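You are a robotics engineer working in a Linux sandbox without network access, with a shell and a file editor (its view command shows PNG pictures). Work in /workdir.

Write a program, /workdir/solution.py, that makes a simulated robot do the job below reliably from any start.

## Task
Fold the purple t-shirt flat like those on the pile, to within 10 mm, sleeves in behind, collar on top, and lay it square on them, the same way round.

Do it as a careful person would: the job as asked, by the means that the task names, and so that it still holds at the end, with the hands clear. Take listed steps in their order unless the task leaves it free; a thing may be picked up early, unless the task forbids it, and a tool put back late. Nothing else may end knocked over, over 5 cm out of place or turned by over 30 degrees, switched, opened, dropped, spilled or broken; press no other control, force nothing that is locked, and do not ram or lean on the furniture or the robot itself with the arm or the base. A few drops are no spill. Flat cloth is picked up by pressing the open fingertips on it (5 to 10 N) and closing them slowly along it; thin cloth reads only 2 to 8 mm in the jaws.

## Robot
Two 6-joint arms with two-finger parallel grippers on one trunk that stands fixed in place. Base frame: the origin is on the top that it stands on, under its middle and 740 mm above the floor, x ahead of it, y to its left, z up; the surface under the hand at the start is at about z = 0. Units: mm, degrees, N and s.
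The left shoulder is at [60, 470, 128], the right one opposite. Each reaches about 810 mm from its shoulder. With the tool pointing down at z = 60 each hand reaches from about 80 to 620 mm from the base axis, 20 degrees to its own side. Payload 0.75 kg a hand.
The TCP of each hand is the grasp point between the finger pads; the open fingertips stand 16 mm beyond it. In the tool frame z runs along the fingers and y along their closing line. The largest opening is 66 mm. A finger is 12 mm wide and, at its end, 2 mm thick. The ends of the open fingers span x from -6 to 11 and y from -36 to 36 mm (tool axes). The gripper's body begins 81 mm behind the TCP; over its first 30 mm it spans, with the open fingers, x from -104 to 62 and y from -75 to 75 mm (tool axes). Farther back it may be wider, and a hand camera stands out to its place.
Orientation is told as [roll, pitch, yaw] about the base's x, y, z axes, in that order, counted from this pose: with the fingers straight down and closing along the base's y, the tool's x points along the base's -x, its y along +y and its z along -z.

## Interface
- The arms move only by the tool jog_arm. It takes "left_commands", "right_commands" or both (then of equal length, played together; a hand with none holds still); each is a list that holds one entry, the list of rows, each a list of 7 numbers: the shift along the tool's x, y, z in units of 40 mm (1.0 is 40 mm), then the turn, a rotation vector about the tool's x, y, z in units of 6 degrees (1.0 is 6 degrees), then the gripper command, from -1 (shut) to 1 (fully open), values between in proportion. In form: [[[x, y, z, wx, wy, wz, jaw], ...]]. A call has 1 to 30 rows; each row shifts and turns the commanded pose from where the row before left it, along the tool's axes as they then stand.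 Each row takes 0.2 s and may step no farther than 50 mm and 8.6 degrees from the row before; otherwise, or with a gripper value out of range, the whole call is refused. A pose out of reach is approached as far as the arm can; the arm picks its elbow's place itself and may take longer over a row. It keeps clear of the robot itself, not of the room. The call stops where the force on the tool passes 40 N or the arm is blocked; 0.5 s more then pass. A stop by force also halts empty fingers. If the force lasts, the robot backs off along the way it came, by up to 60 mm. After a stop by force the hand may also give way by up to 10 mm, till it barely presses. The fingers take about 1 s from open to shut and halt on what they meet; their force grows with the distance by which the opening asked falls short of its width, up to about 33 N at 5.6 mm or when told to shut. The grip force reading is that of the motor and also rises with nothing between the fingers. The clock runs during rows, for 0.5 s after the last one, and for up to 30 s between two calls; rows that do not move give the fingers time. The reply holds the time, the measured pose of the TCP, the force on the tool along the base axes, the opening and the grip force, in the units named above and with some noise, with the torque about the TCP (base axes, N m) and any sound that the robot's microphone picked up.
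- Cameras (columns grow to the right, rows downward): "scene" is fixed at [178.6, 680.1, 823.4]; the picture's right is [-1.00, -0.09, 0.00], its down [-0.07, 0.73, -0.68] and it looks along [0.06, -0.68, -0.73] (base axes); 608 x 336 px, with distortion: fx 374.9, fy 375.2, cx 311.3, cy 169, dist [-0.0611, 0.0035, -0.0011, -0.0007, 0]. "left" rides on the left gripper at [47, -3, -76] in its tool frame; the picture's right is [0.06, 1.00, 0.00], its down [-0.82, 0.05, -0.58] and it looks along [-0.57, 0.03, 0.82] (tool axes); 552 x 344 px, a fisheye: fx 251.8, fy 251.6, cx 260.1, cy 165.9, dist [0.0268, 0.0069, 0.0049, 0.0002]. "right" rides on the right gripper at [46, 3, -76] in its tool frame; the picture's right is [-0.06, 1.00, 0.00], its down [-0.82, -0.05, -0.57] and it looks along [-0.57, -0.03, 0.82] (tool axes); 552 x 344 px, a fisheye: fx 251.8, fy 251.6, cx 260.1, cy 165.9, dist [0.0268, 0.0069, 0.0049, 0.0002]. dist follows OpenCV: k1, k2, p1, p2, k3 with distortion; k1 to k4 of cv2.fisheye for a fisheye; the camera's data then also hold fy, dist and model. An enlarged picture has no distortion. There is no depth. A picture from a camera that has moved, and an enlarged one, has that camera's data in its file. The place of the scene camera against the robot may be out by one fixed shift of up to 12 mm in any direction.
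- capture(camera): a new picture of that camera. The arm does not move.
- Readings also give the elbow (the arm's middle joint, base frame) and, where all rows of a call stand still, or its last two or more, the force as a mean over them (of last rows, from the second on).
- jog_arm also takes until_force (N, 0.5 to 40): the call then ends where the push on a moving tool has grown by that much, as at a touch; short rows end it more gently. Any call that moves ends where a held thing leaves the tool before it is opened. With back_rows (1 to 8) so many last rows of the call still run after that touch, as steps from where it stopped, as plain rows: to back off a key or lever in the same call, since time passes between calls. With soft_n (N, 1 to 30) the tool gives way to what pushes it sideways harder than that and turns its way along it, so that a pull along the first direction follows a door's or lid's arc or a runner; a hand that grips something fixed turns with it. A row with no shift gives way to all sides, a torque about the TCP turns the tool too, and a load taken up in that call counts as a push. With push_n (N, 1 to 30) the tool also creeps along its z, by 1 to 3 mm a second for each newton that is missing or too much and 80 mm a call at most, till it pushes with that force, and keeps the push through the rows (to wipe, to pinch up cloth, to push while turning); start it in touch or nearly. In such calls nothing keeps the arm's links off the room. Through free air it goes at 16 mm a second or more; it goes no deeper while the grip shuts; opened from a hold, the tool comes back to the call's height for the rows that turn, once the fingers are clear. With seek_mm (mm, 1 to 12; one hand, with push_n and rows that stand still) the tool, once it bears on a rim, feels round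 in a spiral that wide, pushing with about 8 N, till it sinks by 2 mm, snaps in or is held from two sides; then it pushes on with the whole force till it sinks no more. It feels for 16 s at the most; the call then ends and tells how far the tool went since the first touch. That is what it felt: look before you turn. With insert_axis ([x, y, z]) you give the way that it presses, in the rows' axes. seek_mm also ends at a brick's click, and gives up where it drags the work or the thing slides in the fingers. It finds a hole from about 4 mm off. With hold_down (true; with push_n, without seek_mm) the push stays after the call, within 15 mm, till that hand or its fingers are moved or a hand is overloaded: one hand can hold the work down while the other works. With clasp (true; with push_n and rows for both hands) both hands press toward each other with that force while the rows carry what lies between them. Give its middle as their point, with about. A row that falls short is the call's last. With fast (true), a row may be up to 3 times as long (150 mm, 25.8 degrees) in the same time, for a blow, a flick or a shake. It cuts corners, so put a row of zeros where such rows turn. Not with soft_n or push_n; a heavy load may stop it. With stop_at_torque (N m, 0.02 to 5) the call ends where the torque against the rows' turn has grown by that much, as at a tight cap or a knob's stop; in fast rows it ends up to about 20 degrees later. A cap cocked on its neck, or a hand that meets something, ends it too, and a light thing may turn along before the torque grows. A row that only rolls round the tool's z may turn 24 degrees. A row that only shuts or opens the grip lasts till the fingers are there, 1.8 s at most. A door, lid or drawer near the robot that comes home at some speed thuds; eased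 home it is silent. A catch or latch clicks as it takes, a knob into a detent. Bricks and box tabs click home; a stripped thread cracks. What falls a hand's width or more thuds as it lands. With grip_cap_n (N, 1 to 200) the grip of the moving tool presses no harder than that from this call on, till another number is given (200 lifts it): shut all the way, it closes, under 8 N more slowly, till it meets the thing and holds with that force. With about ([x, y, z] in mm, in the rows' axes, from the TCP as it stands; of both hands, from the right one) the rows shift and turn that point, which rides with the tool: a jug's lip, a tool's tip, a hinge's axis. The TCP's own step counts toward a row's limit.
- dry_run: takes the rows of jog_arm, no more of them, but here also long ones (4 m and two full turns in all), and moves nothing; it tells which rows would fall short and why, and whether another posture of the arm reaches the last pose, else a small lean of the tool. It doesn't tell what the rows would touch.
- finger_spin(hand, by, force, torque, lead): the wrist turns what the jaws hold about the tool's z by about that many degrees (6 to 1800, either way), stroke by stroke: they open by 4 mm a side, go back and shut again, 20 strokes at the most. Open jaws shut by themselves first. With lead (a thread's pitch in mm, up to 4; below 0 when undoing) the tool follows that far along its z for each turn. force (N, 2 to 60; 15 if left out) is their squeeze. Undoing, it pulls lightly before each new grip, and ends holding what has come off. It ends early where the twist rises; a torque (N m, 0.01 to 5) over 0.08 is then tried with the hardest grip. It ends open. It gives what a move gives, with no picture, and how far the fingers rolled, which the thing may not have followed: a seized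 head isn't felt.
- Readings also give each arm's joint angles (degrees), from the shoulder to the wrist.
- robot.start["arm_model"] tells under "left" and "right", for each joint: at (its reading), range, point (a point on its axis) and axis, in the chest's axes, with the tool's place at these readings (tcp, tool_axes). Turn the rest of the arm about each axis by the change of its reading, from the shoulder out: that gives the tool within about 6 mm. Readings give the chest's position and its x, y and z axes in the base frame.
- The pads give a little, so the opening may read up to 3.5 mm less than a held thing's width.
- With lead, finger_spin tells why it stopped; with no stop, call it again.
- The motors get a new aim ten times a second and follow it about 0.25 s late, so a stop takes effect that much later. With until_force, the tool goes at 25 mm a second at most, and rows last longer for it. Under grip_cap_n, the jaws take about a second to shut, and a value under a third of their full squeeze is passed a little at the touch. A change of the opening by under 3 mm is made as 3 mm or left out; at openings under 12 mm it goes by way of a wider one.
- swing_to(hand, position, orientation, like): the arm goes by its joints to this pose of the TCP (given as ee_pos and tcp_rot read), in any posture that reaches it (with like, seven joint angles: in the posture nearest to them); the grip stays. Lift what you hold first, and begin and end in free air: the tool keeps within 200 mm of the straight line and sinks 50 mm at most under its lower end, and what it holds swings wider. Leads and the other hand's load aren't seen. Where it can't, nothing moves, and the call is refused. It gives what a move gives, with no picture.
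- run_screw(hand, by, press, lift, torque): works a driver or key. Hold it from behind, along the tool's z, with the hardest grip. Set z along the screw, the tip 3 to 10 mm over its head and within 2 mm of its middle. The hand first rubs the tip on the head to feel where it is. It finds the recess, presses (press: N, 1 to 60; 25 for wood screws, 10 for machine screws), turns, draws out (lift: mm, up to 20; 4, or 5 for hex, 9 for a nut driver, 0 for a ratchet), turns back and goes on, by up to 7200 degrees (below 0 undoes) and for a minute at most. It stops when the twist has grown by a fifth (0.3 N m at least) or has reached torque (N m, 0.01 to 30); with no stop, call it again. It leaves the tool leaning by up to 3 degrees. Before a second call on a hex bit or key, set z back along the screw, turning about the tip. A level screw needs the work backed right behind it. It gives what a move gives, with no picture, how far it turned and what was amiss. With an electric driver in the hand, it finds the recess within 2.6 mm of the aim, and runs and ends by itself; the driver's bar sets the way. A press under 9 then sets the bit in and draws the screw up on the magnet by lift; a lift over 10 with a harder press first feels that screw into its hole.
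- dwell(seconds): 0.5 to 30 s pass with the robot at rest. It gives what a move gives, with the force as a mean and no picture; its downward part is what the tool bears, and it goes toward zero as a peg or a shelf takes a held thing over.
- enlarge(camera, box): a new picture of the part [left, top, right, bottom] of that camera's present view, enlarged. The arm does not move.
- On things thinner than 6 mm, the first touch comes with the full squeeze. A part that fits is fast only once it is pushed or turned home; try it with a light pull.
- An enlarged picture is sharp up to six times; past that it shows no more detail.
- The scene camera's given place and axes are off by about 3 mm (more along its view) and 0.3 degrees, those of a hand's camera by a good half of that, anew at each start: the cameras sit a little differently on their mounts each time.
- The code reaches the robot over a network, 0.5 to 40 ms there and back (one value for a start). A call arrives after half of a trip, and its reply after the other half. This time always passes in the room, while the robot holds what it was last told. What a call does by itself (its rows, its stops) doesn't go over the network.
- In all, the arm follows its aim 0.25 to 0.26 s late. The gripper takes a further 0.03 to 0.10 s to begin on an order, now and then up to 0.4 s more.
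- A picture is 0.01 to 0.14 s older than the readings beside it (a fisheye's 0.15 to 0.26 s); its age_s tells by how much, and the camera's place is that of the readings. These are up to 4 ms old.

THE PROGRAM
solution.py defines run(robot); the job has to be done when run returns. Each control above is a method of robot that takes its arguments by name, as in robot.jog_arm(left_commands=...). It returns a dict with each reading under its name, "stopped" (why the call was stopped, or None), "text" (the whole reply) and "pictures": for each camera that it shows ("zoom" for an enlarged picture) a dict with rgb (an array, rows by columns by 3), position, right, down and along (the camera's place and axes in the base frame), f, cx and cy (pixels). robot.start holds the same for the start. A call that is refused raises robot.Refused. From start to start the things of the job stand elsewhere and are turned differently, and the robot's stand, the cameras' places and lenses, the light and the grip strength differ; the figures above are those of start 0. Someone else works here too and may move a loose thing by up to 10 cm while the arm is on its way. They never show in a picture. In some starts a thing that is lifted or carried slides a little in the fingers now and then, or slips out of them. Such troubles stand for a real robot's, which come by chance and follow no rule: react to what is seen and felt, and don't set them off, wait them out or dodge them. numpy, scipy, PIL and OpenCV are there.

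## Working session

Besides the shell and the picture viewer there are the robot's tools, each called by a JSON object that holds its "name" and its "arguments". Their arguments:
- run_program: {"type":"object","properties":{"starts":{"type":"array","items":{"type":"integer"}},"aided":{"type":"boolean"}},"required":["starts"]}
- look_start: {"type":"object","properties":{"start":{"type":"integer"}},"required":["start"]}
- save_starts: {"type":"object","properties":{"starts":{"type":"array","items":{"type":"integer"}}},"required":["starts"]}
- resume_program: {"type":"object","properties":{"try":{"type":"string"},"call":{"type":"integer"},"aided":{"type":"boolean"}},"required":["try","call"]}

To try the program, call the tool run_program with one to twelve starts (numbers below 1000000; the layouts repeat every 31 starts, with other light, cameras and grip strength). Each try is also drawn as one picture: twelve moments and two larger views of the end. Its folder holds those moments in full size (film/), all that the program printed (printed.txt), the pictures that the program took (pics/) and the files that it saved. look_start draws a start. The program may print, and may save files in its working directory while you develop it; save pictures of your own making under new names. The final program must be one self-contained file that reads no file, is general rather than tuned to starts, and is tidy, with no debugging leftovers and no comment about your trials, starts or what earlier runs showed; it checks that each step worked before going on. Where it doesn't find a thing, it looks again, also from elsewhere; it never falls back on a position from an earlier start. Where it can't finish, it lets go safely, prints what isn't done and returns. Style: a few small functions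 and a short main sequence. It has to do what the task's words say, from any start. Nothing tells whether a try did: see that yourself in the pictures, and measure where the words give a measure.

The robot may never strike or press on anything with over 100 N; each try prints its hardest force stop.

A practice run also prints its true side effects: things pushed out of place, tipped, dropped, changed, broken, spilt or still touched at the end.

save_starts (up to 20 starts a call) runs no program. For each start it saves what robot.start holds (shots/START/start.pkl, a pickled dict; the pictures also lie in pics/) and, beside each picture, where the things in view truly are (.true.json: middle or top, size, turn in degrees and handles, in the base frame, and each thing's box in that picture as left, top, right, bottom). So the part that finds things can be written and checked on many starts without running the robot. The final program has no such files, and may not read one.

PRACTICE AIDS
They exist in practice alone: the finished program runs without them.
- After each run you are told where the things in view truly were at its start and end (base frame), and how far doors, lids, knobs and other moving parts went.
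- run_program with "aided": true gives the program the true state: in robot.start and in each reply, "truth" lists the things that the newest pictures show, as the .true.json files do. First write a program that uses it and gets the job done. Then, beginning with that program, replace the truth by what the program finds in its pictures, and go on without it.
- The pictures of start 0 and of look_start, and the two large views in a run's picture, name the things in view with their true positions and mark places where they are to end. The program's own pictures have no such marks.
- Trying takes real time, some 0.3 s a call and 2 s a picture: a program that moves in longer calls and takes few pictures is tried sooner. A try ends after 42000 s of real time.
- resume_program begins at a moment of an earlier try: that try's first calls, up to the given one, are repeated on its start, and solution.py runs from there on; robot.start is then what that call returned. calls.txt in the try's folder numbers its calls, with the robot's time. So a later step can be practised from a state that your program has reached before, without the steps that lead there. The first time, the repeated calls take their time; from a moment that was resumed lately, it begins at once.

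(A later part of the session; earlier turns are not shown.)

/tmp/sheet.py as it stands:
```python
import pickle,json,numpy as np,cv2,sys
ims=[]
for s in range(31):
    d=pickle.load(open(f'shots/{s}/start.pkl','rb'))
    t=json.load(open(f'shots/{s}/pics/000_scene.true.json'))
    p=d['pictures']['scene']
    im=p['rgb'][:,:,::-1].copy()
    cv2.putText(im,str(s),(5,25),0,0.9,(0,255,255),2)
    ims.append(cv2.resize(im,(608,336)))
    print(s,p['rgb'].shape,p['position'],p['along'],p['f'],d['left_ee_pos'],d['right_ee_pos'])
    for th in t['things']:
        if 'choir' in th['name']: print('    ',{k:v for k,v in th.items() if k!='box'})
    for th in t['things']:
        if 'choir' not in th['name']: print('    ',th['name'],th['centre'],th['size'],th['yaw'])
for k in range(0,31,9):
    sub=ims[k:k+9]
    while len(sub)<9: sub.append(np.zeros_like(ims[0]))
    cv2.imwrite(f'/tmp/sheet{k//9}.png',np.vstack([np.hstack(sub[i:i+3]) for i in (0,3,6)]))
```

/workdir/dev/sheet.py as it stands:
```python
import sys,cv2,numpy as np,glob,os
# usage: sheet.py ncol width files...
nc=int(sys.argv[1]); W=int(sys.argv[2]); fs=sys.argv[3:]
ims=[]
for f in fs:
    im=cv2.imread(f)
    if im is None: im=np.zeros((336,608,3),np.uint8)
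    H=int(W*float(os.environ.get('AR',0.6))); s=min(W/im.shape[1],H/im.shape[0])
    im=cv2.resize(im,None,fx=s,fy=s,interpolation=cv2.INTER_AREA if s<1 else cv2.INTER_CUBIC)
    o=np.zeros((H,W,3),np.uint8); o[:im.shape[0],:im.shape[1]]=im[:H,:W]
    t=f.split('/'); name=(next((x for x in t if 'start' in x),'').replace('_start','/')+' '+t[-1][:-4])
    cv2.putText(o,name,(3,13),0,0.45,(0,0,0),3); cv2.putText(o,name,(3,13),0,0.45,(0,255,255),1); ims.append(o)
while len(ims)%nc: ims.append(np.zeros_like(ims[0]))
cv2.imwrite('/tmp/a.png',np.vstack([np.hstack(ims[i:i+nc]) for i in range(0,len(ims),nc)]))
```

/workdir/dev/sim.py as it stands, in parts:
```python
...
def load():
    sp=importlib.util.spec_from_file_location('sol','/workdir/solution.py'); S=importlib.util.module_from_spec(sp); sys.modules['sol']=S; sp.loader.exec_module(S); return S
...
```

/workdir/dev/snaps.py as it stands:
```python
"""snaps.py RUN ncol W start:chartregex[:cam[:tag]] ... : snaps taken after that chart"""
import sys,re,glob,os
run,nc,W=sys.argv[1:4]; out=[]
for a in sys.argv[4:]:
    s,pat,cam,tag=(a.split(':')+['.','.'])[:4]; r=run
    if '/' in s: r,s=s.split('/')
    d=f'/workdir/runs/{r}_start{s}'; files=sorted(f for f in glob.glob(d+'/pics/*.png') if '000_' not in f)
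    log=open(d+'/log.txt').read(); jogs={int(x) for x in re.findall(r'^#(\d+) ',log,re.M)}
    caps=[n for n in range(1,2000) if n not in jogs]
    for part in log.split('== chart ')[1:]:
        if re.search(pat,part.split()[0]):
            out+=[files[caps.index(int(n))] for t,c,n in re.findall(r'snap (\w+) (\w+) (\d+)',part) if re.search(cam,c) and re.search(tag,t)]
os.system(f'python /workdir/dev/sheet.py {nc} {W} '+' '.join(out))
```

View /tmp/a.png

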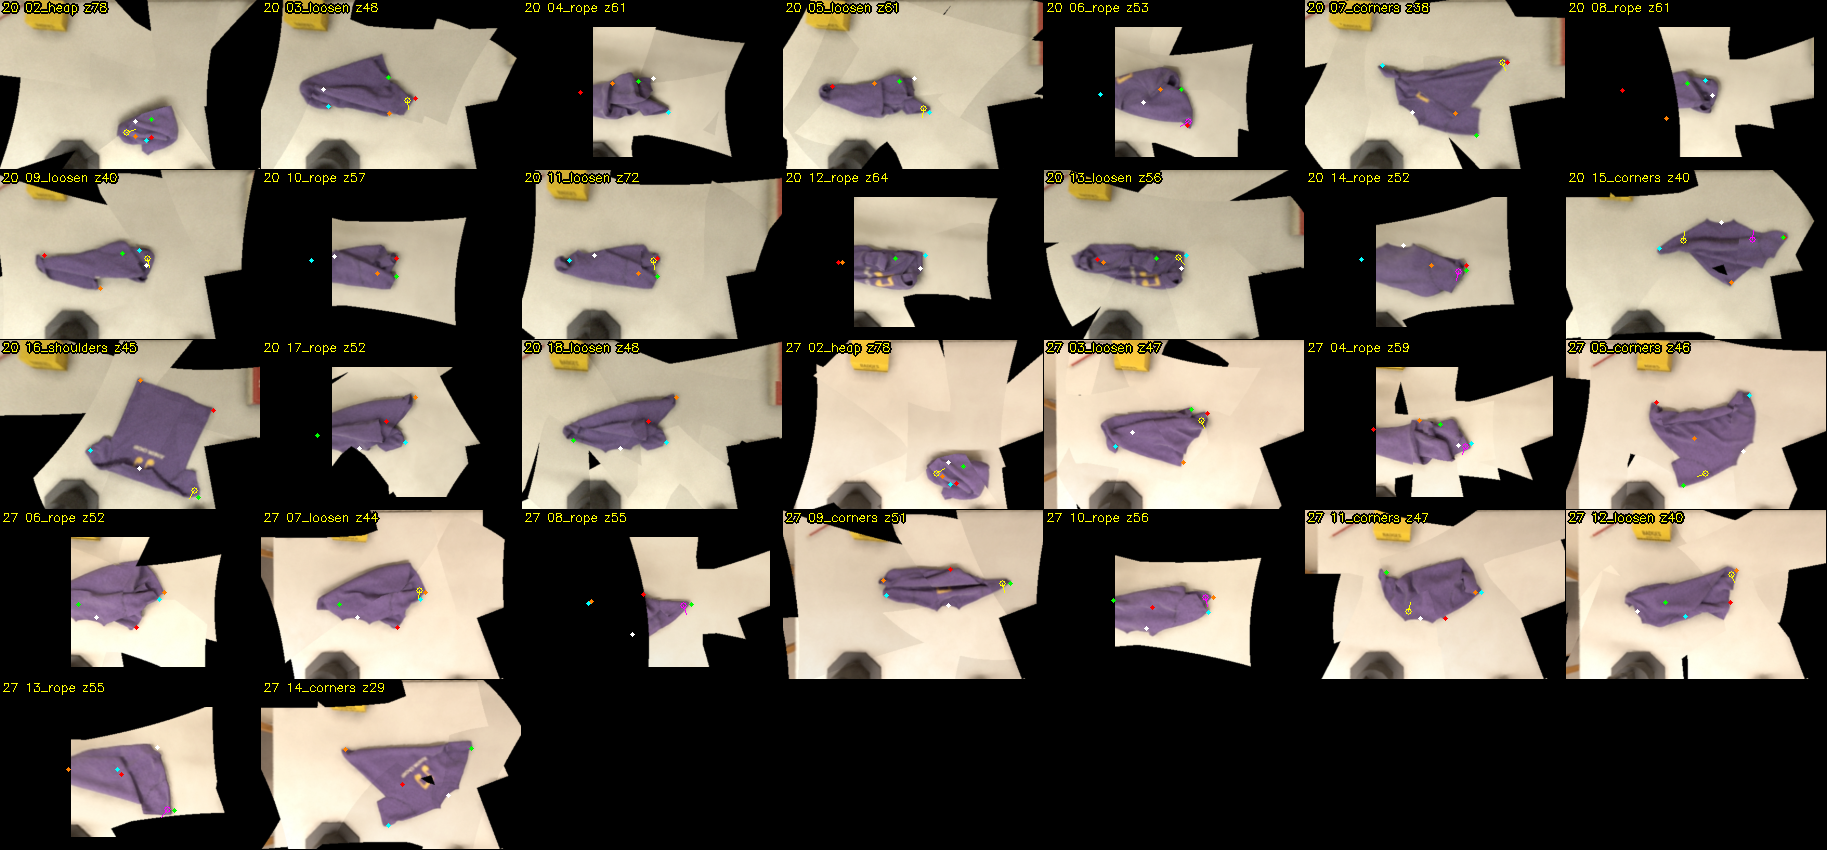

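```bash
cd /workdir/runs; for s in 20 27 24 26 14; do echo "--- $s"; grep -E "^bench|^== chart|^shirt|TROUBLE" 017_start$s/log.txt | sed -E "s/after call [0-9]+ //; s/'centre'.*'own_corners'/oc/; s/, 'lies_open.*//" | cut -c1-190 | head -40; done | head -120
```

```text
--- 20
== chart 01_pile {oc: [[174.0, 170.0, 2.0], [176.0, 229.0, 2.0], [162.0, 190.0, 23.0], [244.0, 168.0, 1.0]]
bench Frame(origin=array([505.,  95.]), angle=160) Frame(origin=array([445., 180.]), angle=180) 26.247595147580284
== chart 02_heap {oc: [[174.0, 170.0, 2.0], [176.0, 229.0, 2.0], [162.0, 190.0, 23.0], [244.0, 168.0, 1.0]]
shirt 3 [-107.1   23.4] angle 44 shear -5 area 27932.0 neck 0.30 sh 0.00 1.00 hem 0.00 sides 0.00 0.00 all 0.21 sleeves 0.00 0.88 False
== chart 03_loosen {oc: [[324.0, 156.0, 8.0], [265.0, 259.0, 11.0], [291.0, 492.0, 1.0], [403.0, 261.0, 1.0]]
shirt 2 [ 70.7 349.8] angle -1 shear -3 area 61844.0 neck 0.67 sh 1.00 0.00 hem 0.00 sides 0.00 0.06 all 0.25 sleeves 0.79 0.00 False
== chart 04_rope {oc: [[348.0, 527.0, 42.0], [381.0, 402.0, 17.0], [271.0, 190.0, 1.0], [390.0, 303.0, 23.0]]
== chart 05_loosen {oc: [[371.0, 560.0, 50.0], [381.0, 401.0, 17.0], [271.0, 190.0, 1.0], [390.0, 302.0, 23.0]]
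shirt 4 [657.5 403.3] angle 177 shear 1 area 42824.0 neck 0.87 sh 0.83 1.00 hem 0.00 sides 0.00 0.00 all 0.21 sleeves 0.00 0.12 False
== chart 06_rope {oc: [[219.0, 199.0, 2.0], [358.0, 304.0, 8.0], [340.0, 535.0, 34.0], [357.0, 223.0, 6.0]]
== chart 07_corners {oc: [[462.0, -28.0, 7.0], [265.0, 173.0, 15.0], [451.0, 453.0, 8.0], [180.0, 93.0, 3.0]]
shirt 2 [544.3  94.1] angle 147 shear 1 area 76096.0 neck 0.53 sh 1.00 0.50 hem 0.08 sides 1.00 0.00 all 0.49 sleeves 0.97 0.29 True
== chart 08_rope {oc: [[352.0, 535.0, 38.0], [246.0, 366.0, 12.0], [394.0, 214.0, 1.0], [381.0, 283.0, 16.0]]
== chart 09_loosen {oc: [[372.0, 580.0, 29.0], [246.0, 366.0, 11.0], [394.0, 214.0, 1.0], [381.0, 282.0, 15.0]]
shirt 2 [455.5 570.1] angle -109 shear 3 area 49976.0 neck 0.87 sh 0.00 0.00 hem 0.09 sides 0.00 0.86 all 0.24 sleeves 0.00 0.00 False
== chart 10_rope {oc: [[362.0, 229.0, 2.0], [304.0, 303.0, 26.0], [353.0, 559.0, 21.0], [293.0, 232.0, 17.0]]
== chart 11_loosen {oc: [[362.0, 229.0, 2.0], [304.0, 303.0, 26.0], [353.0, 569.0, 24.0], [293.0, 232.0, 17.0]]
shirt 2 [ 23.4 362.6] angle -6 shear 4 area 45556.0 neck 0.80 sh 1.00 0.50 hem 0.00 sides 0.00 0.00 all 0.22 sleeves 0.26 0.00 False
== chart 12_rope {oc: [[346.0, 537.0, 23.0], [348.0, 522.0, 1.0], [374.0, 205.0, 5.0], [361.0, 321.0, 55.0]]
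== chart 13_loosen {oc: [[359.0, 545.0, 22.0], [348.0, 522.0, 1.0], [374.0, 205.0, 5.0], [361.0, 321.0, 55.0]]
shirt 2 [464.7 610.6] angle -110 shear -9 area 46192.0 neck 0.80 sh 0.00 0.25 hem 0.11 sides 0.00 0.97 all 0.26 sleeves 0.00 0.00 False
== chart 14_rope {oc: [[336.0, 129.0, 12.0], [336.0, 267.0, 14.0], [356.0, 533.0, 44.0], [314.0, 131.0, 22.0]]
== chart 15_corners {oc: [[443.0, -89.0, 13.0], [268.0, 114.0, 2.0], [400.0, 393.0, 5.0], [441.0, -85.0, 32.0]]
shirt 2 [ 80.  182.5] angle -3 shear -5 area 64044.0 neck 0.97 sh 1.00 1.00 hem 0.00 sides 0.00 0.00 all 0.37 sleeves 0.53 0.50 False
== chart 16_shoulders {oc: [[432.0, -70.0, 2.0], [547.0, 213.0, 13.0], [276.0, 405.0, 1.0], [98.0, -10.0, 5.0]]
shirt 2 [494.4  77.2] angle 157 shear 3 area 123296.0 neck 0.60 sh 1.00 0.00 hem 1.00 sides 1.00 1.00 all 0.72 sleeves 0.74 0.00 True
== chart 17_rope {oc: [[387.0, 268.0, 42.0], [482.0, 159.0, 10.0], [308.0, 195.0, 4.0], [333.0, 535.0, 39.0]]
== chart 18_loosen {oc: [[387.0, 267.0, 41.0], [482.0, 159.0, 10.0], [308.0, 195.0, 4.0], [316.0, 555.0, 29.0]]
shirt 4 [682.2 508.1] angle -163 shear 10 area 55688.0 neck 0.93 sh 0.25 1.00 hem 0.00 sides 0.00 0.00 all 0.24 sleeves 0.32 0.12 False
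--- 27
== chart 01_pile {oc: [[151.0, 86.0, 2.0], [177.0, 139.0, 2.0], [148.0, 109.0, 23.0], [214.0, 56.0, 1.0]]
bench Frame(origin=array([505.,  95.]), angle=160) Frame(origin=array([445., 145.]), angle=180) -18.969802206132186
== chart 02_heap {oc: [[151.0, 86.0, 2.0], [177.0, 139.0, 2.0], [148.0, 109.0, 23.0], [214.0, 56.0, 1.0]]
shirt 3 [-175.    68.3] angle 6 shear -0 area 31208.0 neck 0.73 sh 0.42 0.83 hem 0.00 sides 0.00 0.00 all 0.15 sleeves 0.00 0.00 False
== chart 03_loosen {oc: [[418.0, 123.0, 4.0], [230.0, 217.0, 2.0], [291.0, 477.0, 1.0], [436.0, 184.0, 1.0]]
shirt 4 [ 26.2 371.6] angle -12 shear 1 area 57656.0 neck 0.60 sh 1.00 0.00 hem 0.00 sides 0.00 0.00 all 0.23 sleeves 0.85 0.00 False
== chart 04_rope {oc: [[358.0, 489.0, 32.0], [392.0, 313.0, 11.0], [304.0, 110.0, 9.0], [377.0, 231.0, 23.0]]
== chart 05_corners {oc: [[462.0, 405.0, 2.0], [323.0, 259.0, 1.0], [487.0, 46.0, 27.0], [142.0, 300.0, 6.0]]
shirt 2 [517.7 354.4] angle -135 shear -3 area 87296.0 neck 0.50 sh 0.67 1.00 hem 0.08 sides 0.00 0.83 all 0.50 sleeves 0.41 1.00 False
== chart 06_rope {oc: [[251.0, 227.0, 12.0], [383.0, 118.0, 2.0], [358.0, 137.0, 12.0], [338.0, 449.0, 9.0]]
== chart 07_loosen {oc: [[251.0, 227.0, 12.0], [383.0, 118.0, 2.0], [358.0, 137.0, 12.0], [338.0, 449.0, 9.0]]
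shirt 3 [ 39.9 223.8] angle 3 shear 0 area 62128.0 neck 0.83 sh 1.00 0.08 hem 0.00 sides 0.00 0.00 all 0.25 sleeves 0.68 0.00 False
== chart 08_rope {oc: [[377.0, 286.0, 33.0], [349.0, 486.0, 19.0], [342.0, 498.0, 25.0], [337.0, 100.0, 7.0]]
== chart 09_corners {oc: [[474.0, 107.0, 26.0], [431.0, 364.0, 27.0], [374.0, 352.0, 1.0], [420.0, -123.0, 8.0]]
shirt 2 [695.8 168. ] angle -173 shear 3 area 52352.0 neck 0.80 sh 1.00 1.00 hem 0.00 sides 0.00 0.00 all 0.33 sleeves 0.53 0.44 True
== chart 10_rope {oc: [[328.0, 334.0, 2.0], [365.0, 99.0, 2.0], [307.0, 120.0, 1.0], [355.0, 485.0, 28.0]]
== chart 11_corners {oc: [[285.0, 211.0, 2.0], [385.0, 96.0, 11.0], [386.0, 72.0, 6.0], [462.0, 438.0, 40.0]]
shirt 2 [514.7 135.1] angle 112 shear -1 area 61336.0 neck 0.67 sh 0.75 0.08 hem 0.45 sides 1.00 0.00 all 0.35 sleeves 0.00 0.00 False
== chart 12_loosen {oc: [[345.0, 121.0, 2.0], [469.0, 98.0, 2.0], [292.0, 294.0, 3.0], [348.0, 371.0, 1.0]]
shirt 3 [377.5 502.7] angle -73 shear 1 area 57776.0 neck 0.37 sh 0.00 0.83 hem 0.26 sides 0.00 0.81 all 0.30 sleeves 0.00 0.21 False
== chart 13_rope {oc: [[338.0, 284.0, 16.0], [359.0, 490.0, 44.0], [356.0, 299.0, 1.0], [201.0, 80.0, 9.0]]
== chart 14_corners {oc: [[299.0, 209.0, 2.0], [436.0, 425.0, 6.0], [144.0, 262.0, 3.0], [437.0, -59.0, 21.0]]
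shirt 2 [504.5 324.7] angle -132 shear 8 area 93124.0 neck 0.80 sh 1.00 1.00 hem 0.08 sides 0.00 1.00 all 0.60 sleeves 0.94 0.82 True
--- 24
== chart 01_pile {oc: [[82.0, 153.0, 2.0], [90.0, 211.0, 2.0], [72.0, 173.0, 23.0], [151.0, 142.0, 1.0]]
bench Frame(origin=array([505.,  95.]), angle=160) Frame(origin=array([445., 145.]), angle=180) -20
== chart 02_heap {oc: [[82.0, 153.0, 2.0], [90.0, 211.0, 2.0], [72.0, 173.0, 23.0], [151.0, 142.0, 1.0]]
shirt 3 [184.9 175.7] angle -170 shear -10 area 33072.0 neck 0.00 sh 0.00 0.00 hem 0.91 sides 0.95 0.25 all 0.33 sleeves 0.00 0.00 False
== chart 03_loosen {oc: [[328.0, 107.0, 2.0], [276.0, 229.0, 11.0], [293.0, 452.0, 1.0], [404.0, 261.0, 2.0]]
shirt 3 [ 43.  356.2] angle -8 shear -4 area 59124.0 neck 0.77 sh 1.00 0.00 hem 0.00 sides 0.00 0.00 all 0.31 sleeves 0.85 0.44 False
== chart 04_rope {oc: [[351.0, 474.0, 31.0], [353.0, 324.0, 42.0], [286.0, 150.0, 13.0], [332.0, 261.0, 38.0]]
== chart 05_loosen {oc: [[355.0, 498.0, 63.0], [352.0, 327.0, 43.0], [286.0, 149.0, 13.0], [332.0, 260.0, 37.0]]
shirt 3 [411.6 314. ] angle -173 shear -10 area 48404.0 neck 0.00 sh 0.00 0.00 hem 0.94 sides 0.95 0.00 all 0.31 sleeves 0.00 0.00 False
== chart 06_rope {oc: [[347.0, 167.0, 3.0], [364.0, 195.0, 37.0], [316.0, 460.0, 32.0], [357.0, 348.0, 44.0]]
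== chart 07_loosen {oc: [[347.0, 167.0, 3.0], [364.0, 195.0, 37.0], [304.0, 465.0, 24.0], [358.0, 348.0, 41.0]]
shirt 3 [646.5 345.9] angle -176 shear -1 area 44968.0 neck 0.77 sh 0.00 1.00 hem 0.00 sides 0.00 0.00 all 0.28 sleeves 0.09 0.79 False
== chart 08_rope {oc: [[356.0, 504.0, 29.0], [287.0, 450.0, 17.0], [270.0, 173.0, 6.0], [332.0, 258.0, 42.0]]
== chart 09_loosen {oc: [[366.0, 534.0, 47.0], [284.0, 452.0, 15.0], [270.0, 173.0, 5.0], [331.0, 258.0, 42.0]]
shirt 2 [669.9 337.2] angle 171 shear -2 area 46932.0 neck 0.97 sh 0.50 1.00 hem 0.00 sides 0.00 0.00 all 0.20 sleeves 0.00 0.03 False
== chart 10_rope {oc: [[362.0, 80.0, 15.0], [334.0, 213.0, 25.0], [344.0, 482.0, 41.0], [425.0, 97.0, 13.0]]
== chart 11_corners {oc: [[514.0, -19.0, 7.0], [278.0, 159.0, 6.0], [439.0, 436.0, 32.0], [181.0, 98.0, 7.0]]
shirt 2 [595.4  87.8] angle 142 shear 6 area 81300.0 neck 0.87 sh 1.00 0.92 hem 0.00 sides 1.00 0.00 all 0.49 sleeves 1.00 0.00 True
== chart 12_loosen {oc: [[322.0, 170.0, 18.0], [374.0, 70.0, 2.0], [419.0, 193.0, 1.0], [299.0, 465.0, 11.0]]
shirt 2 [707.  312.9] angle -160 shear -3 area 55776.0 neck 0.77 sh 0.67 1.00 hem 0.00 sides 0.00 0.00 all 0.25 sleeves 0.00 0.50 False
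== chart 13_rope {oc: [[441.0, 269.0, 10.0], [357.0, 494.0, 39.0], [337.0, 200.0, 32.0], [473.0, 69.0, 6.0]]
== chart 14_loosen {oc: [[441.0, 268.0, 9.0], [347.0, 544.0, 22.0], [337.0, 200.0, 32.0], [473.0, 69.0, 6.0]]
shirt 2 [489.8 485.6] angle -99 shear -9 area 53008.0 neck 0.67 sh 0.00 1.00 hem 0.00 sides 0.00 0.97 all 0.26 sleeves 0.00 0.00 False
== chart 15_rope {oc: [[316.0, 300.0, 2.0], [478.0, 82.0, 5.0], [305.0, 89.0, 12.0], [366.0, 484.0, 34.0]]
== chart 16_loosen {oc: [[316.0, 300.0, 2.0], [478.0, 81.0, 5.0], [306.0, 89.0, 12.0], [372.0, 556.0, 18.0]]
shirt 3 [693.3 380.7] angle 175 shear -1 area 59464.0 neck 0.77 sh 0.50 1.00 hem 0.00 sides 0.00 0.00 all 0.19 sleeves 0.09 0.00 False
== chart 17_rope {oc: [[463.0, 291.0, 2.0], [365.0, 483.0, 37.0], [286.0, 222.0, 36.0], [405.0, 149.0, 1.0]]
== chart 18_corners {oc: [[265.0, 209.0, 2.0], [412.0, 369.0, 7.0], [335.0, 109.0, 11.0], [375.0, -72.0, 1.0]]
shirt 2 [588.5 349.8] angle -128 shear 2 area 63940.0 neck 0.53 sh 0.00 1.00 hem 0.00 sides 0.00 0.19 all 0.27 sleeves 0.15 0.88 False
--- 26
== chart 01_pile {oc: [[166.0, 146.0, 2.0], [164.0, 204.0, 2.0], [153.0, 164.0, 23.0], [236.0, 148.0, 1.0]]
bench Frame(origin=array([505.,  95.]), angle=160) Frame(origin=array([445., 145.]), angle=180) -20
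== chart 02_heap {oc: [[166.0, 146.0, 2.0], [164.0, 204.0, 2.0], [153.0, 164.0, 23.0], [236.0, 148.0, 1.0]]
shirt 3 [-121.5   -1.1] angle 44 shear -6 area 27520.0 neck 0.30 sh 0.00 1.00 hem 0.00 sides 0.00 0.00 all 0.19 sleeves 0.00 0.76 False
== chart 03_loosen {oc: [[406.0, 120.0, 2.0], [238.0, 209.0, 10.0], [284.0, 467.0, 1.0], [393.0, 236.0, 2.0]]
shirt 3 [331.3 177.6] angle 71 shear 2 area 61132.0 neck 0.00 sh 0.00 0.00 hem 0.70 sides 1.00 0.17 all 0.33 sleeves 0.24 0.00 False
== chart 04_rope {oc: [[346.0, 491.0, 39.0], [300.0, 403.0, 2.0], [441.0, 173.0, 1.0], [241.0, 255.0, 4.0]]
== chart 05_corners {oc: [[439.0, 359.0, 45.0], [260.0, 219.0, 8.0], [405.0, -76.0, 3.0], [237.0, 144.0, 7.0]]
shirt 3 [526.4 -11. ] angle 131 shear -7 area 57504.0 neck 0.67 sh 0.33 1.00 hem 0.09 sides 0.89 0.00 all 0.29 sleeves 0.00 0.00 False
== chart 06_rope {oc: [[286.0, 222.0, 10.0], [341.0, 170.0, 2.0], [356.0, 145.0, 17.0], [313.0, 482.0, 8.0]]
== chart 07_loosen {oc: [[285.0, 222.0, 10.0], [341.0, 170.0, 2.0], [356.0, 145.0, 16.0], [312.0, 481.0, 7.0]]
shirt 3 [679.6 381.4] angle -165 shear 4 area 56500.0 neck 0.80 sh 1.00 1.00 hem 0.00 sides 0.00 0.00 all 0.29 sleeves 0.00 0.65 False
== chart 08_rope {oc: [[400.0, 240.0, 3.0], [357.0, 498.0, 29.0], [339.0, 486.0, 51.0], [290.0, 146.0, 8.0]]
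== chart 09_corners {oc: [[285.0, 205.0, 9.0], [443.0, 359.0, 2.0], [460.0, 402.0, 17.0], [409.0, -20.0, 16.0]]
shirt 2 [ 80.6 231.3] angle -3 shear -6 area 56984.0 neck 1.00 sh 1.00 1.00 hem 0.00 sides 0.00 0.00 all 0.27 sleeves 0.00 0.29 False
== chart 10_rope {oc: [[352.0, 493.0, 14.0], [320.0, 352.0, 1.0], [347.0, 245.0, 1.0], [305.0, 313.0, 1.0]]
== chart 11_loosen {oc: [[353.0, 492.0, 14.0], [320.0, 352.0, 1.0], [347.0, 245.0, 1.0], [305.0, 313.0, 1.0]]
shirt 2 [ 32.  307.5] angle -11 shear -2 area 42720.0 neck 0.63 sh 1.00 0.00 hem 0.00 sides 0.00 0.00 all 0.23 sleeves 0.74 0.00 False
== chart 12_rope {oc: [[383.0, 221.0, 2.0], [345.0, 212.0, 15.0], [318.0, 386.0, 31.0], [282.0, 376.0, 1.0]]
== chart 13_loosen {oc: [[383.0, 221.0, 2.0], [345.0, 212.0, 15.0], [318.0, 387.0, 31.0], [282.0, 376.0, 1.0]]
shirt 2 [ 30.3 296.6] angle 30 shear 6 area 43168.0 neck 0.67 sh 0.17 1.00 hem 0.00 sides 0.00 0.00 all 0.24 sleeves 0.00 0.82 False
== chart 14_rope {oc: [[352.0, 502.0, 34.0], [336.0, 508.0, 27.0], [310.0, 270.0, 18.0], [253.0, 259.0, 4.0]]
== chart 15_loosen {oc: [[318.0, 586.0, 36.0], [291.0, 568.0, 28.0], [310.0, 274.0, 17.0], [252.0, 264.0, 4.0]]
shirt 3 [  8.1 338.5] angle -5 shear -0 area 43676.0 neck 0.70 sh 1.00 0.00 hem 0.00 sides 0.00 0.00 all 0.26 sleeves 0.91 0.00 False
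--- 14
== chart 01_pile {oc: [[126.0, 122.0, 2.0], [146.0, 177.0, 2.0], [120.0, 144.0, 23.0], [191.0, 98.0, 1.0]]
bench Frame(origin=array([505.,  95.]), angle=160) Frame(origin=array([445., 145.]), angle=180) -20
== chart 02_heap {oc: [[126.0, 122.0, 2.0], [146.0, 177.0, 2.0], [120.0, 144.0, 23.0], [191.0, 98.0, 1.0]]
shirt 3 [-202.6  121.5] angle -3 shear -1 area 31700.0 neck 0.87 sh 1.00 0.58 hem 0.00 sides 0.00 0.00 all 0.17 sleeves 0.00 0.00 False
== chart 03_loosen {oc: [[358.0, 112.0, 2.0], [266.0, 233.0, 15.0], [277.0, 483.0, 1.0], [440.0, 199.0, 1.0]]
shirt 4 [ 51.1 377.3] angle -10 shear -4 area 68224.0 neck 0.57 sh 1.00 0.00 hem 0.00 sides 0.00 0.00 all 0.33 sleeves 0.88 0.76 False
== chart 04_rope {oc: [[347.0, 491.0, 28.0], [285.0, 320.0, 45.0], [334.0, 107.0, 1.0], [368.0, 227.0, 19.0]]
== chart 05_corners {oc: [[443.0, 411.0, 45.0], [278.0, 234.0, 2.0], [435.0, -38.0, 4.0], [236.0, 195.0, 5.0]]
shirt 2 [319.5 323. ] angle -44 shear -4 area 61452.0 neck 0.00 sh 0.00 0.00 hem 0.75 sides 0.16 1.00 all 0.34 sleeves 0.00 0.09 False
== chart 06_rope {oc: [[437.0, 209.0, 22.0], [403.0, 126.0, 1.0], [421.0, 70.0, 7.0], [324.0, 506.0, 36.0]]
```

```bash
cd /workdir/dev; NOL=1 python charts.py 017 0.26 7 50,700,-250,750 '24:heap|loosen|rope|corners|shoulders|hem' '26:heap|loosen|rope|corners|shoulders|hem'
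```

```text
(no output)
```

View /tmp/a.png

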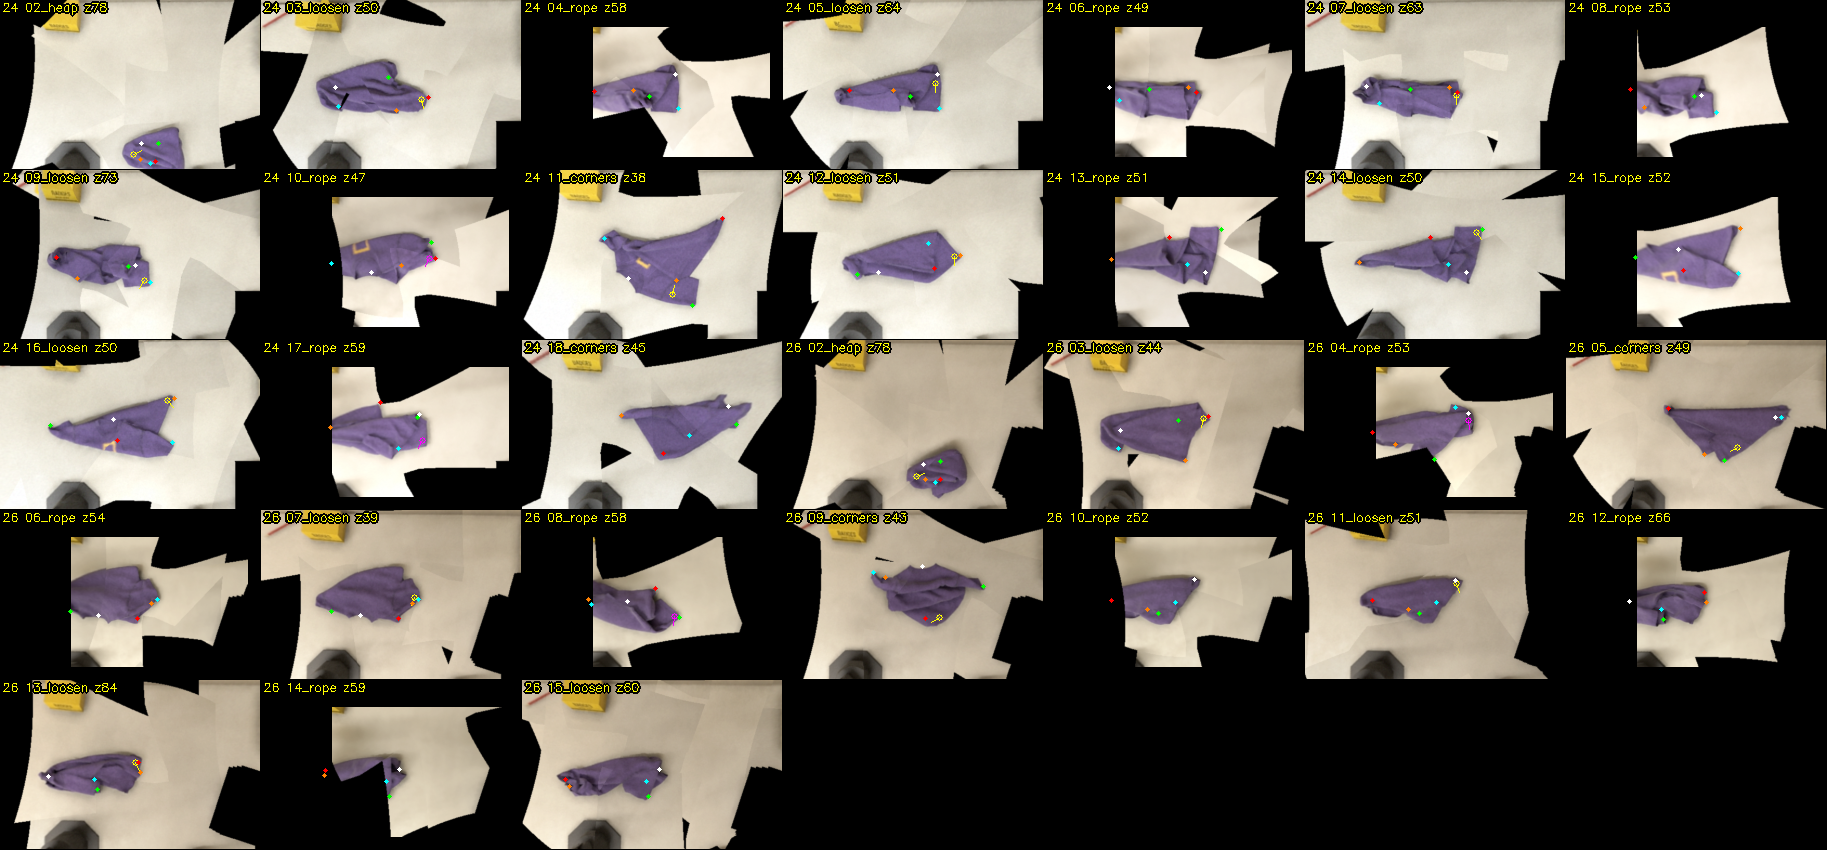

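```bash
cd /workdir/dev; python snaps.py 017 5 380 '0:pile|end:.:peek|side' '12:pile|end:.:peek|side' '6:pile|end:.:peek|side' '1:end:.:side' '9:end:.:side'; cp /tmp/a.png /tmp/b.png; PILE=1 NOL=1 NOG=1 python charts.py 017 0.85 6 c170 '0:half|end' '1:half|end' '12:half|end' '9:half|end' '6:half|end'
```

```text
(no output)
```

View /tmp/b.png

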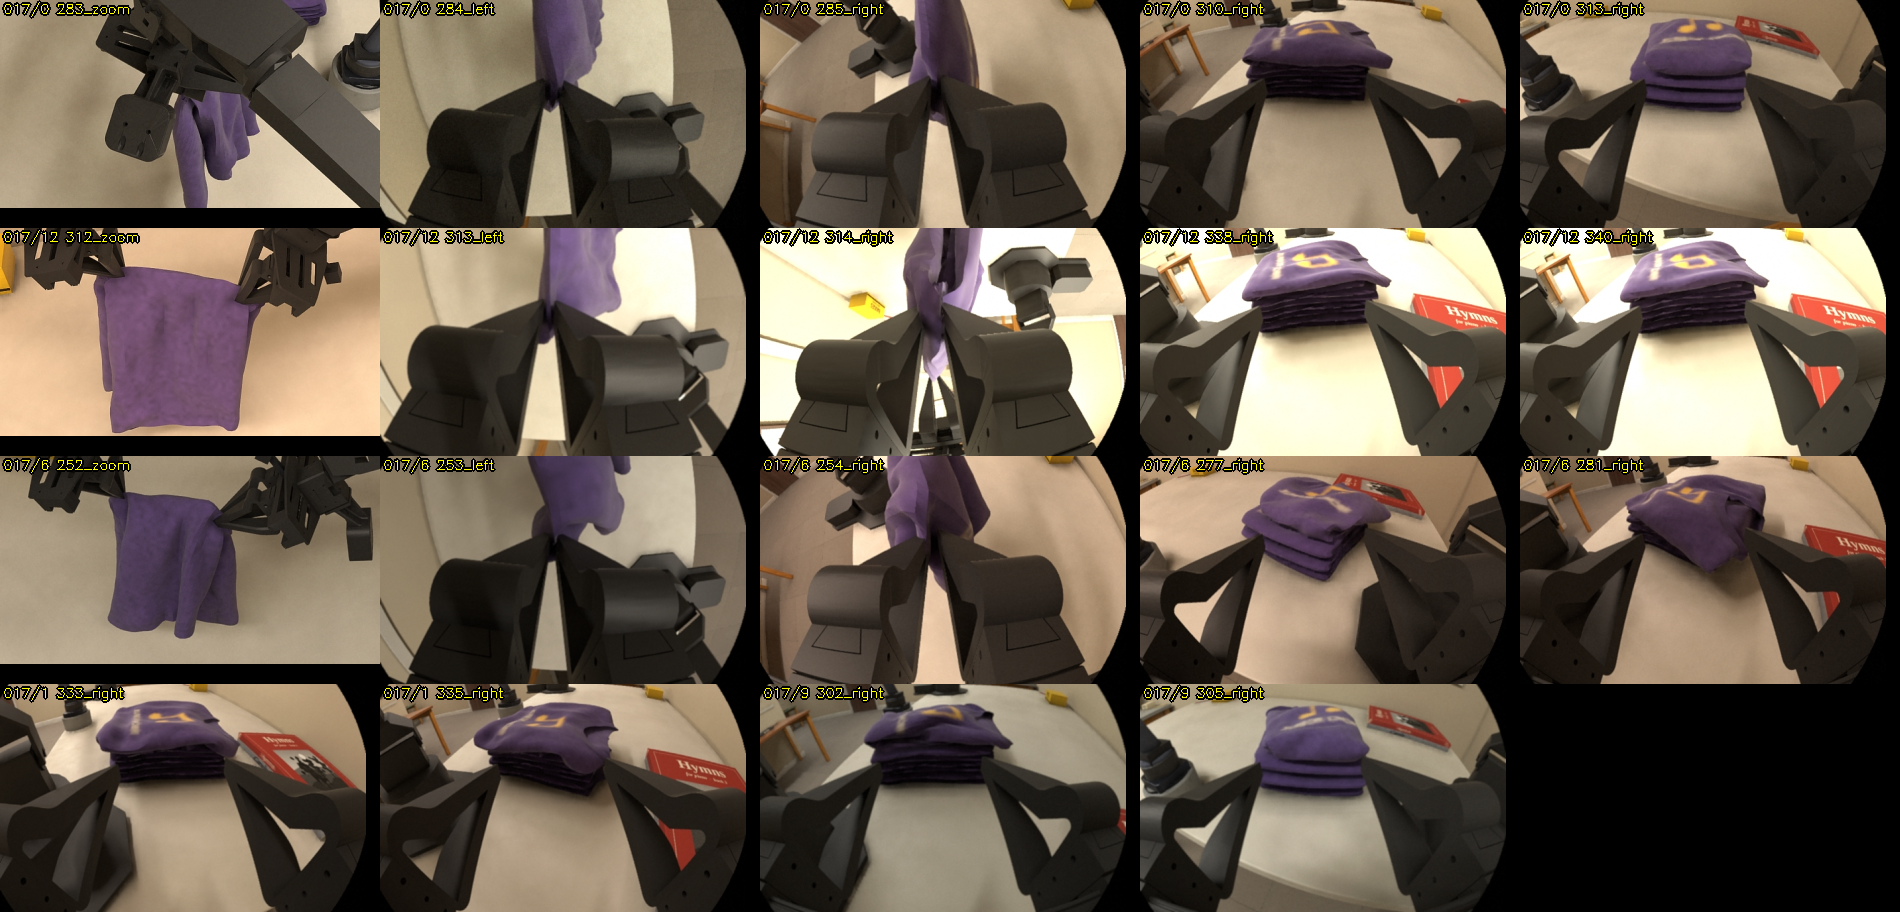

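View /tmp/a.png

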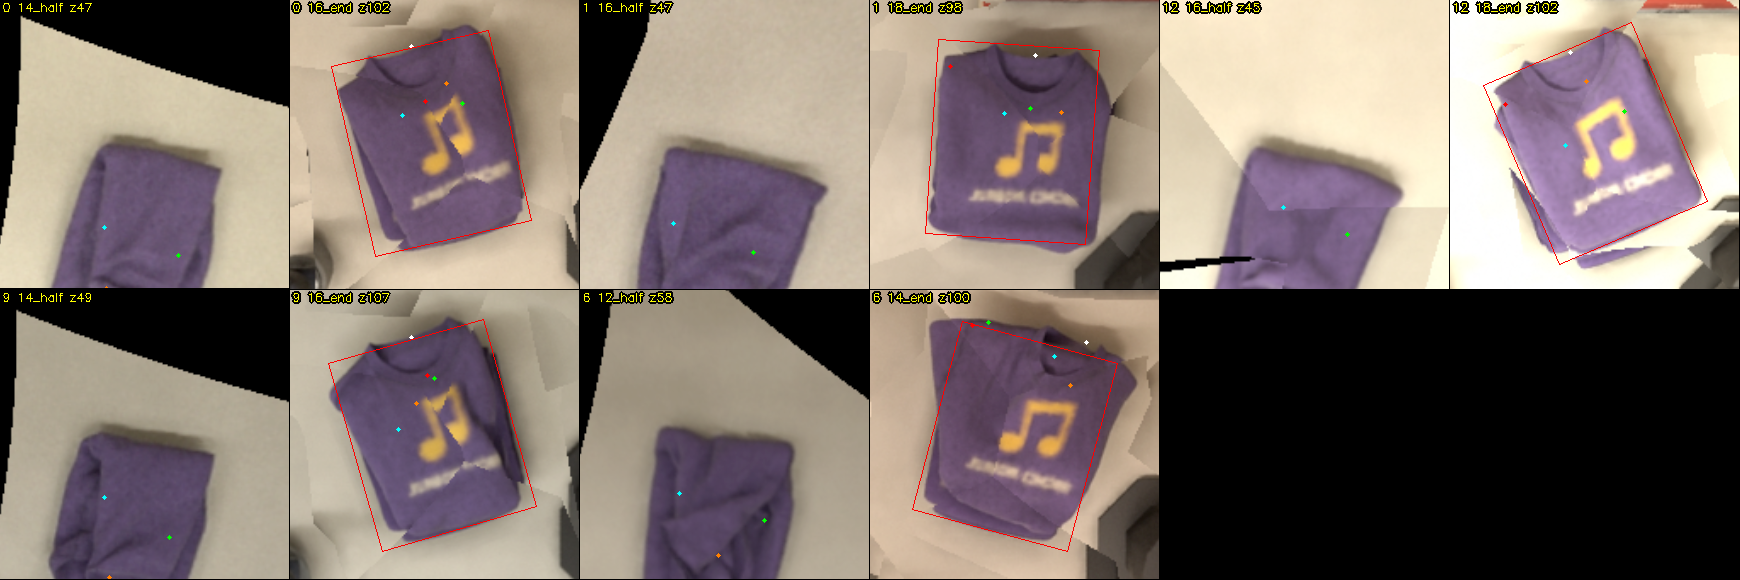

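```bash
cd /workdir/runs; for s in 1 0; do echo "--- $s"; sed -n '/JUDGE/,$p' 017_start$s/log.txt | grep -vE "take<|cover<|snap|^shirt" | sed -E "s/after call [0-9]+ //; s/'own_corners.*//" | cut -c1-220 | head -22; done; cd ../dev; NOL=1 python charts.py 017 0.26 7 50,700,-250,750 '0:^(1[7-9]|2)' '9:^(1[7-9]|2)' '6:^(1[5-9]|2)' '12:^(19|2)'
```

```text
--- 1
JUDGE size [197.7 216.9] off [  7.3 -10.8] print [[21.0, 10.0, 22.0], [21.0, 12.0, 23.0], [14.0, 9.0, 28.0]]
== chart 18_end {'centre': [242.0, -286.0, 77.0], 'top_z': 98.0, 
#294 side_views<judge t=525.3 dt=5.3 real=3 | r p=[201, -516, 128] F=[0, 0, 2] gap=64.5
#296 side_views<judge t=528.5 dt=3.2 real=2 | r p=[328, -504, 132] F=[1, -1, 1] gap=64.5
#298 side_views<judge t=529.7 dt=1.2 real=1 | r p=[322, -498, 258] F=[0, 0, -2] gap=64.5
touch 28 {'right': (array([ 315., -285.]), -2, array([320., 150.,  60.,   0.]), array([ 69.,  51.,  43.,  -7.,  58., -16.]))}
#299 touch<pinch<carry<take_back t=535.5 dt=5.8 real=4 | r p=[322, -287, 131] F=[0, -1, 1] gap=61.6
#300 touch<pinch<carry<take_back t=536.9 dt=1.4 real=9 | r p=[320, -286, 97] F=[0, 1, 2] gap=61.6
lag {'right': array([-0. , -0.8,  1.7])}
#301 pinch<carry<take_back t=538.8 dt=1.9 real=30 | r p=[321, -285, 88] F=[1, 1, 2] gap=0.0
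TROUBLE 3 the pinch caught nothing
{'su': (140, 170), 'sleeve': 86, 'sv': 275, 'corner': 54, 'hem': 412, 'ctop': 0.75, 'clean': 45, 'margin': 34, 'peek': True}
TROUBLE 3 the shirt is not in view
{'su': (165, 135), 'sleeve': 86, 'sv': 275, 'corner': 64, 'hem': 412, 'ctop': 1, 'clean': 28, 'margin': 50, 'peek': False}
TROUBLE 3 the shirt is not in view
{'su': (140, 170), 'sleeve': 86, 'sv': 295, 'corner': 54, 'hem': 412, 'ctop': 1, 'clean': 28, 'margin': 50, 'peek': False}
TROUBLE 3 the shirt is not in view
{'su': (165, 135), 'sleeve': 86, 'sv': 295, 'corner': 64, 'hem': 412, 'ctop': 0.75, 'clean': 45, 'margin': 50, 'peek': True}
TROUBLE 3 the shirt is not in view
END Sat Jan  2 06:07:21 2027
--- 0
JUDGE size [181.3 224.6] off [1.1 2.1] print [[16.0, 26.0, 37.0], [22.0, 22.0, 31.0], [15.0, 29.0, 35.0]]
== chart 16_end {'centre': [177.0, -199.0, 79.0], 'top_z': 102.0, 
#270 side_views<judge t=490.0 dt=6.9 real=4 | r p=[236, -369, 215] F=[2, 1, 1] gap=64.0
#271 side_views<judge t=492.5 dt=2.5 real=2 | r p=[256, -404, 125] F=[1, -1, 2] gap=64.0
#273 side_views<judge t=499.2 dt=6.7 real=4 | r p=[88, -290, 206] F=[1, -3, -1] gap=64.0
#274 side_views<judge t=502.1 dt=2.9 real=2 | r p=[-32, -245, 120] F=[-1, 0, 2] gap=64.0
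#276 side_views<judge t=503.3 dt=1.2 real=1 | r p=[-30, -248, 245] F=[0, 0, -3] gap=64.0
touch 29 {'right': (array([ 236., -173.]), 15, array([320., 150.,  60.,   0.]), array([ 69.,  51.,  43.,  -7.,  58., -33.]))}
#277 touch<pinch<carry<take_back t=507.9 dt=4.6 real=5 | r p=[242, -174, 122] F=[0, 1, 2] gap=60.9
#278 touch<pinch<carry<take_back t=509.1 dt=1.2 real=17 | r p=[241, -173, 91] F=[0, 0, 4] gap=60.9
lag {'right': array([0.6, 0.2, 1.4])}
#279 pinch<carry<take_back t=512.4 dt=3.3 real=83 | r p=[242, -172, 84] F=[-1, 0, 6] gap=3.5
#281 carry<take_back t=517.1 dt=4.7 real=68 | r p=[324, 134, 65] F=[-3, -10, 0] gap=3.1
#283 rise<release<take_back t=519.1 dt=2.0 real=22 | r p=[321, 152, 175] F=[4, 10, 1] gap=30.1
{'su': (165, 135), 'sleeve': 86, 'sv': 295, 'corner': 64, 'hem': 412, 'ctop': 0.75, 'clean': 45, 'margin': 50, 'peek': False}
== chart 17_heap {'centre': [295.0, 120.0, 34.0], 'top_z': 103.0, 
touch 20 {'left': (array([256., 189.]), -65, array([345., 513.,  25.,   0.]), array([  9.,  -1., 130.,  -0.,  51., -17.]))}
#290 touch<pinch<carry<drag_out t=535.9 dt=7.3 real=4 | l p=[262, 188, 136] F=[0, -1, 2] gap=61.2
#291 touch<pinch<carry<drag_out t=537.1 dt=1.2 real=5 | l p=[261, 189, 56] F=[1, -1, 2] gap=61.2
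#292 touch<pinch<carry<drag_out t=538.7 dt=1.6 real=28 | l p=[261, 187, 26] F=[-1, 2, 11] gap=60.5
lag {'left': array([ 3.4, -1.5,  4.5])}
#293 pinch<carry<drag_out<loosen t=541.0 dt=2.3 real=45 | l p=[265, 181, 24] F=[2, -1, 16] gap=7.7
```

View /tmp/a.png

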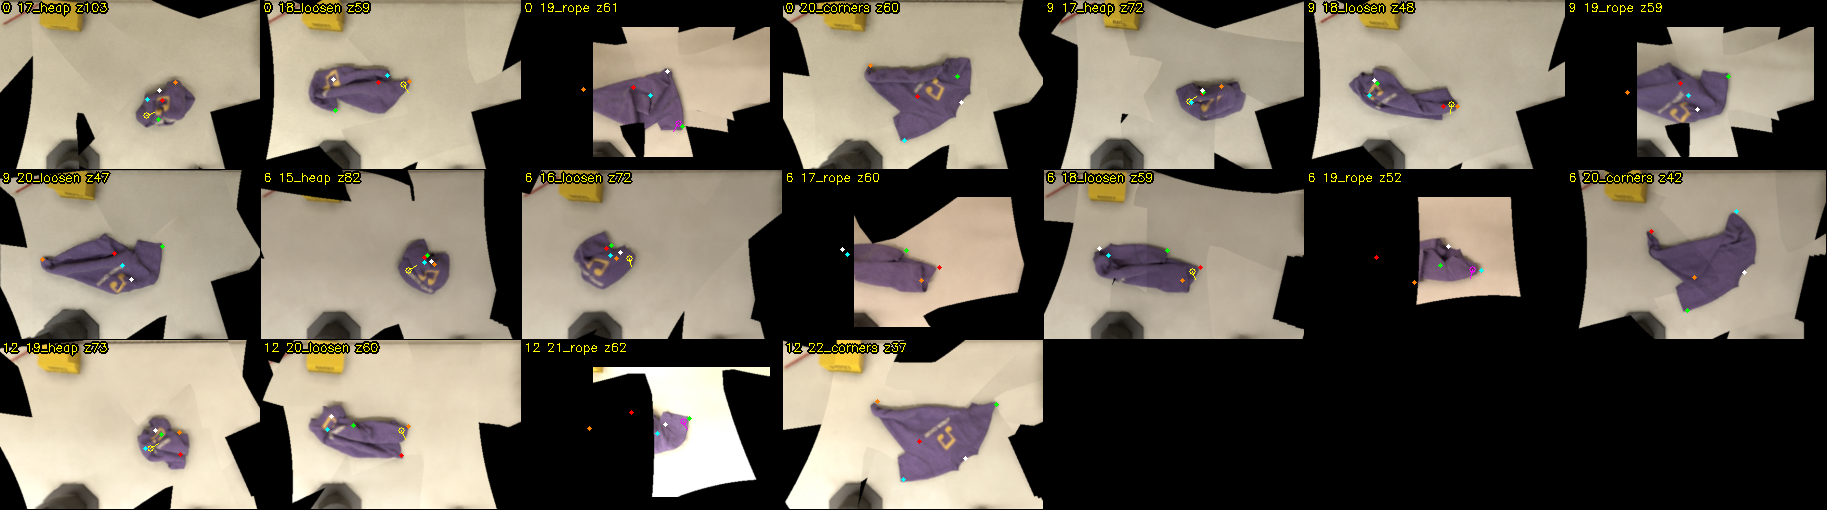

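```bash
cd /workdir/dev; python sheet.py 3 620 /workdir/shots/{5,22,29,0,11,3}/pics/000_scene.png; cp /tmp/a.png /tmp/b.png; NOL=1 python charts.py 017 0.45 6 50,620,-170,520 '14:shoulders|smooth|hem' '3:smooth' '21:smooth'; python - <<'E'
import json
for n in range(31):
    t=json.load(open(f'/workdir/shots/{n}/pics/000_scene.true.json'))['things']
    p=max([x for x in t if 'folded' in x['name']],key=lambda x:x['centre'][2]); s=[x for x in t if 'choir' in x['name']][0]
    print(n,[round(v) for v in p['centre'][:2]],round((p['yaw']+90+180)%360-180),'heap',[round(v) for v in s['centre'][:2]],[(x['name'][:8],[round(v) for v in x['centre'][:2]]) for x in t if 'folded' not in x['name'] and 'choir' not in x['name']])
E
```

```text
0 [180, -184] 13 heap [145, 159] [('music bo', [557, -403]), ('music bo', [558, -403]), ('stock bo', [630, 500]), ('pencil', [645, 680])]
1 [259, -279] -4 heap [141, 184] [('music bo', [557, -403]), ('music bo', [558, -403])]
2 [284, -121] 1 heap [169, 123] [('music bo', [557, -403]), ('music bo', [558, -403])]
3 [240, -258] -32 heap [233, 113] [('music bo', [557, -453]), ('music bo', [558, -453]), ('stock bo', [630, 450]), ('pencil', [645, 630])]
4 [303, -111] 1 heap [106, 150] [('music bo', [557, -403]), ('music bo', [558, -403])]
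5 [136, 196] -168 heap [136, -62] []
6 [226, -258] -15 heap [191, 147] [('music bo', [557, -403]), ('music bo', [558, -403])]
7 [138, -198] -15 heap [161, 160] [('music bo', [557, -403]), ('music bo', [558, -403]), ('stock bo', [630, 500])]
8 [174, -224] -18 heap [203, 141] [('music bo', [557, -403]), ('music bo', [558, -403])]
9 [185, -191] 16 heap [184, 132] [('music bo', [557, -453]), ('music bo', [558, -453])]
10 [231, -272] -25 heap [200, 218] [('music bo', [557, -403]), ('music bo', [558, -403])]Traceback (most recent call last):
  File "<stdin>", line 4, in <module>
ValueError: max() iterable argument is empty
```

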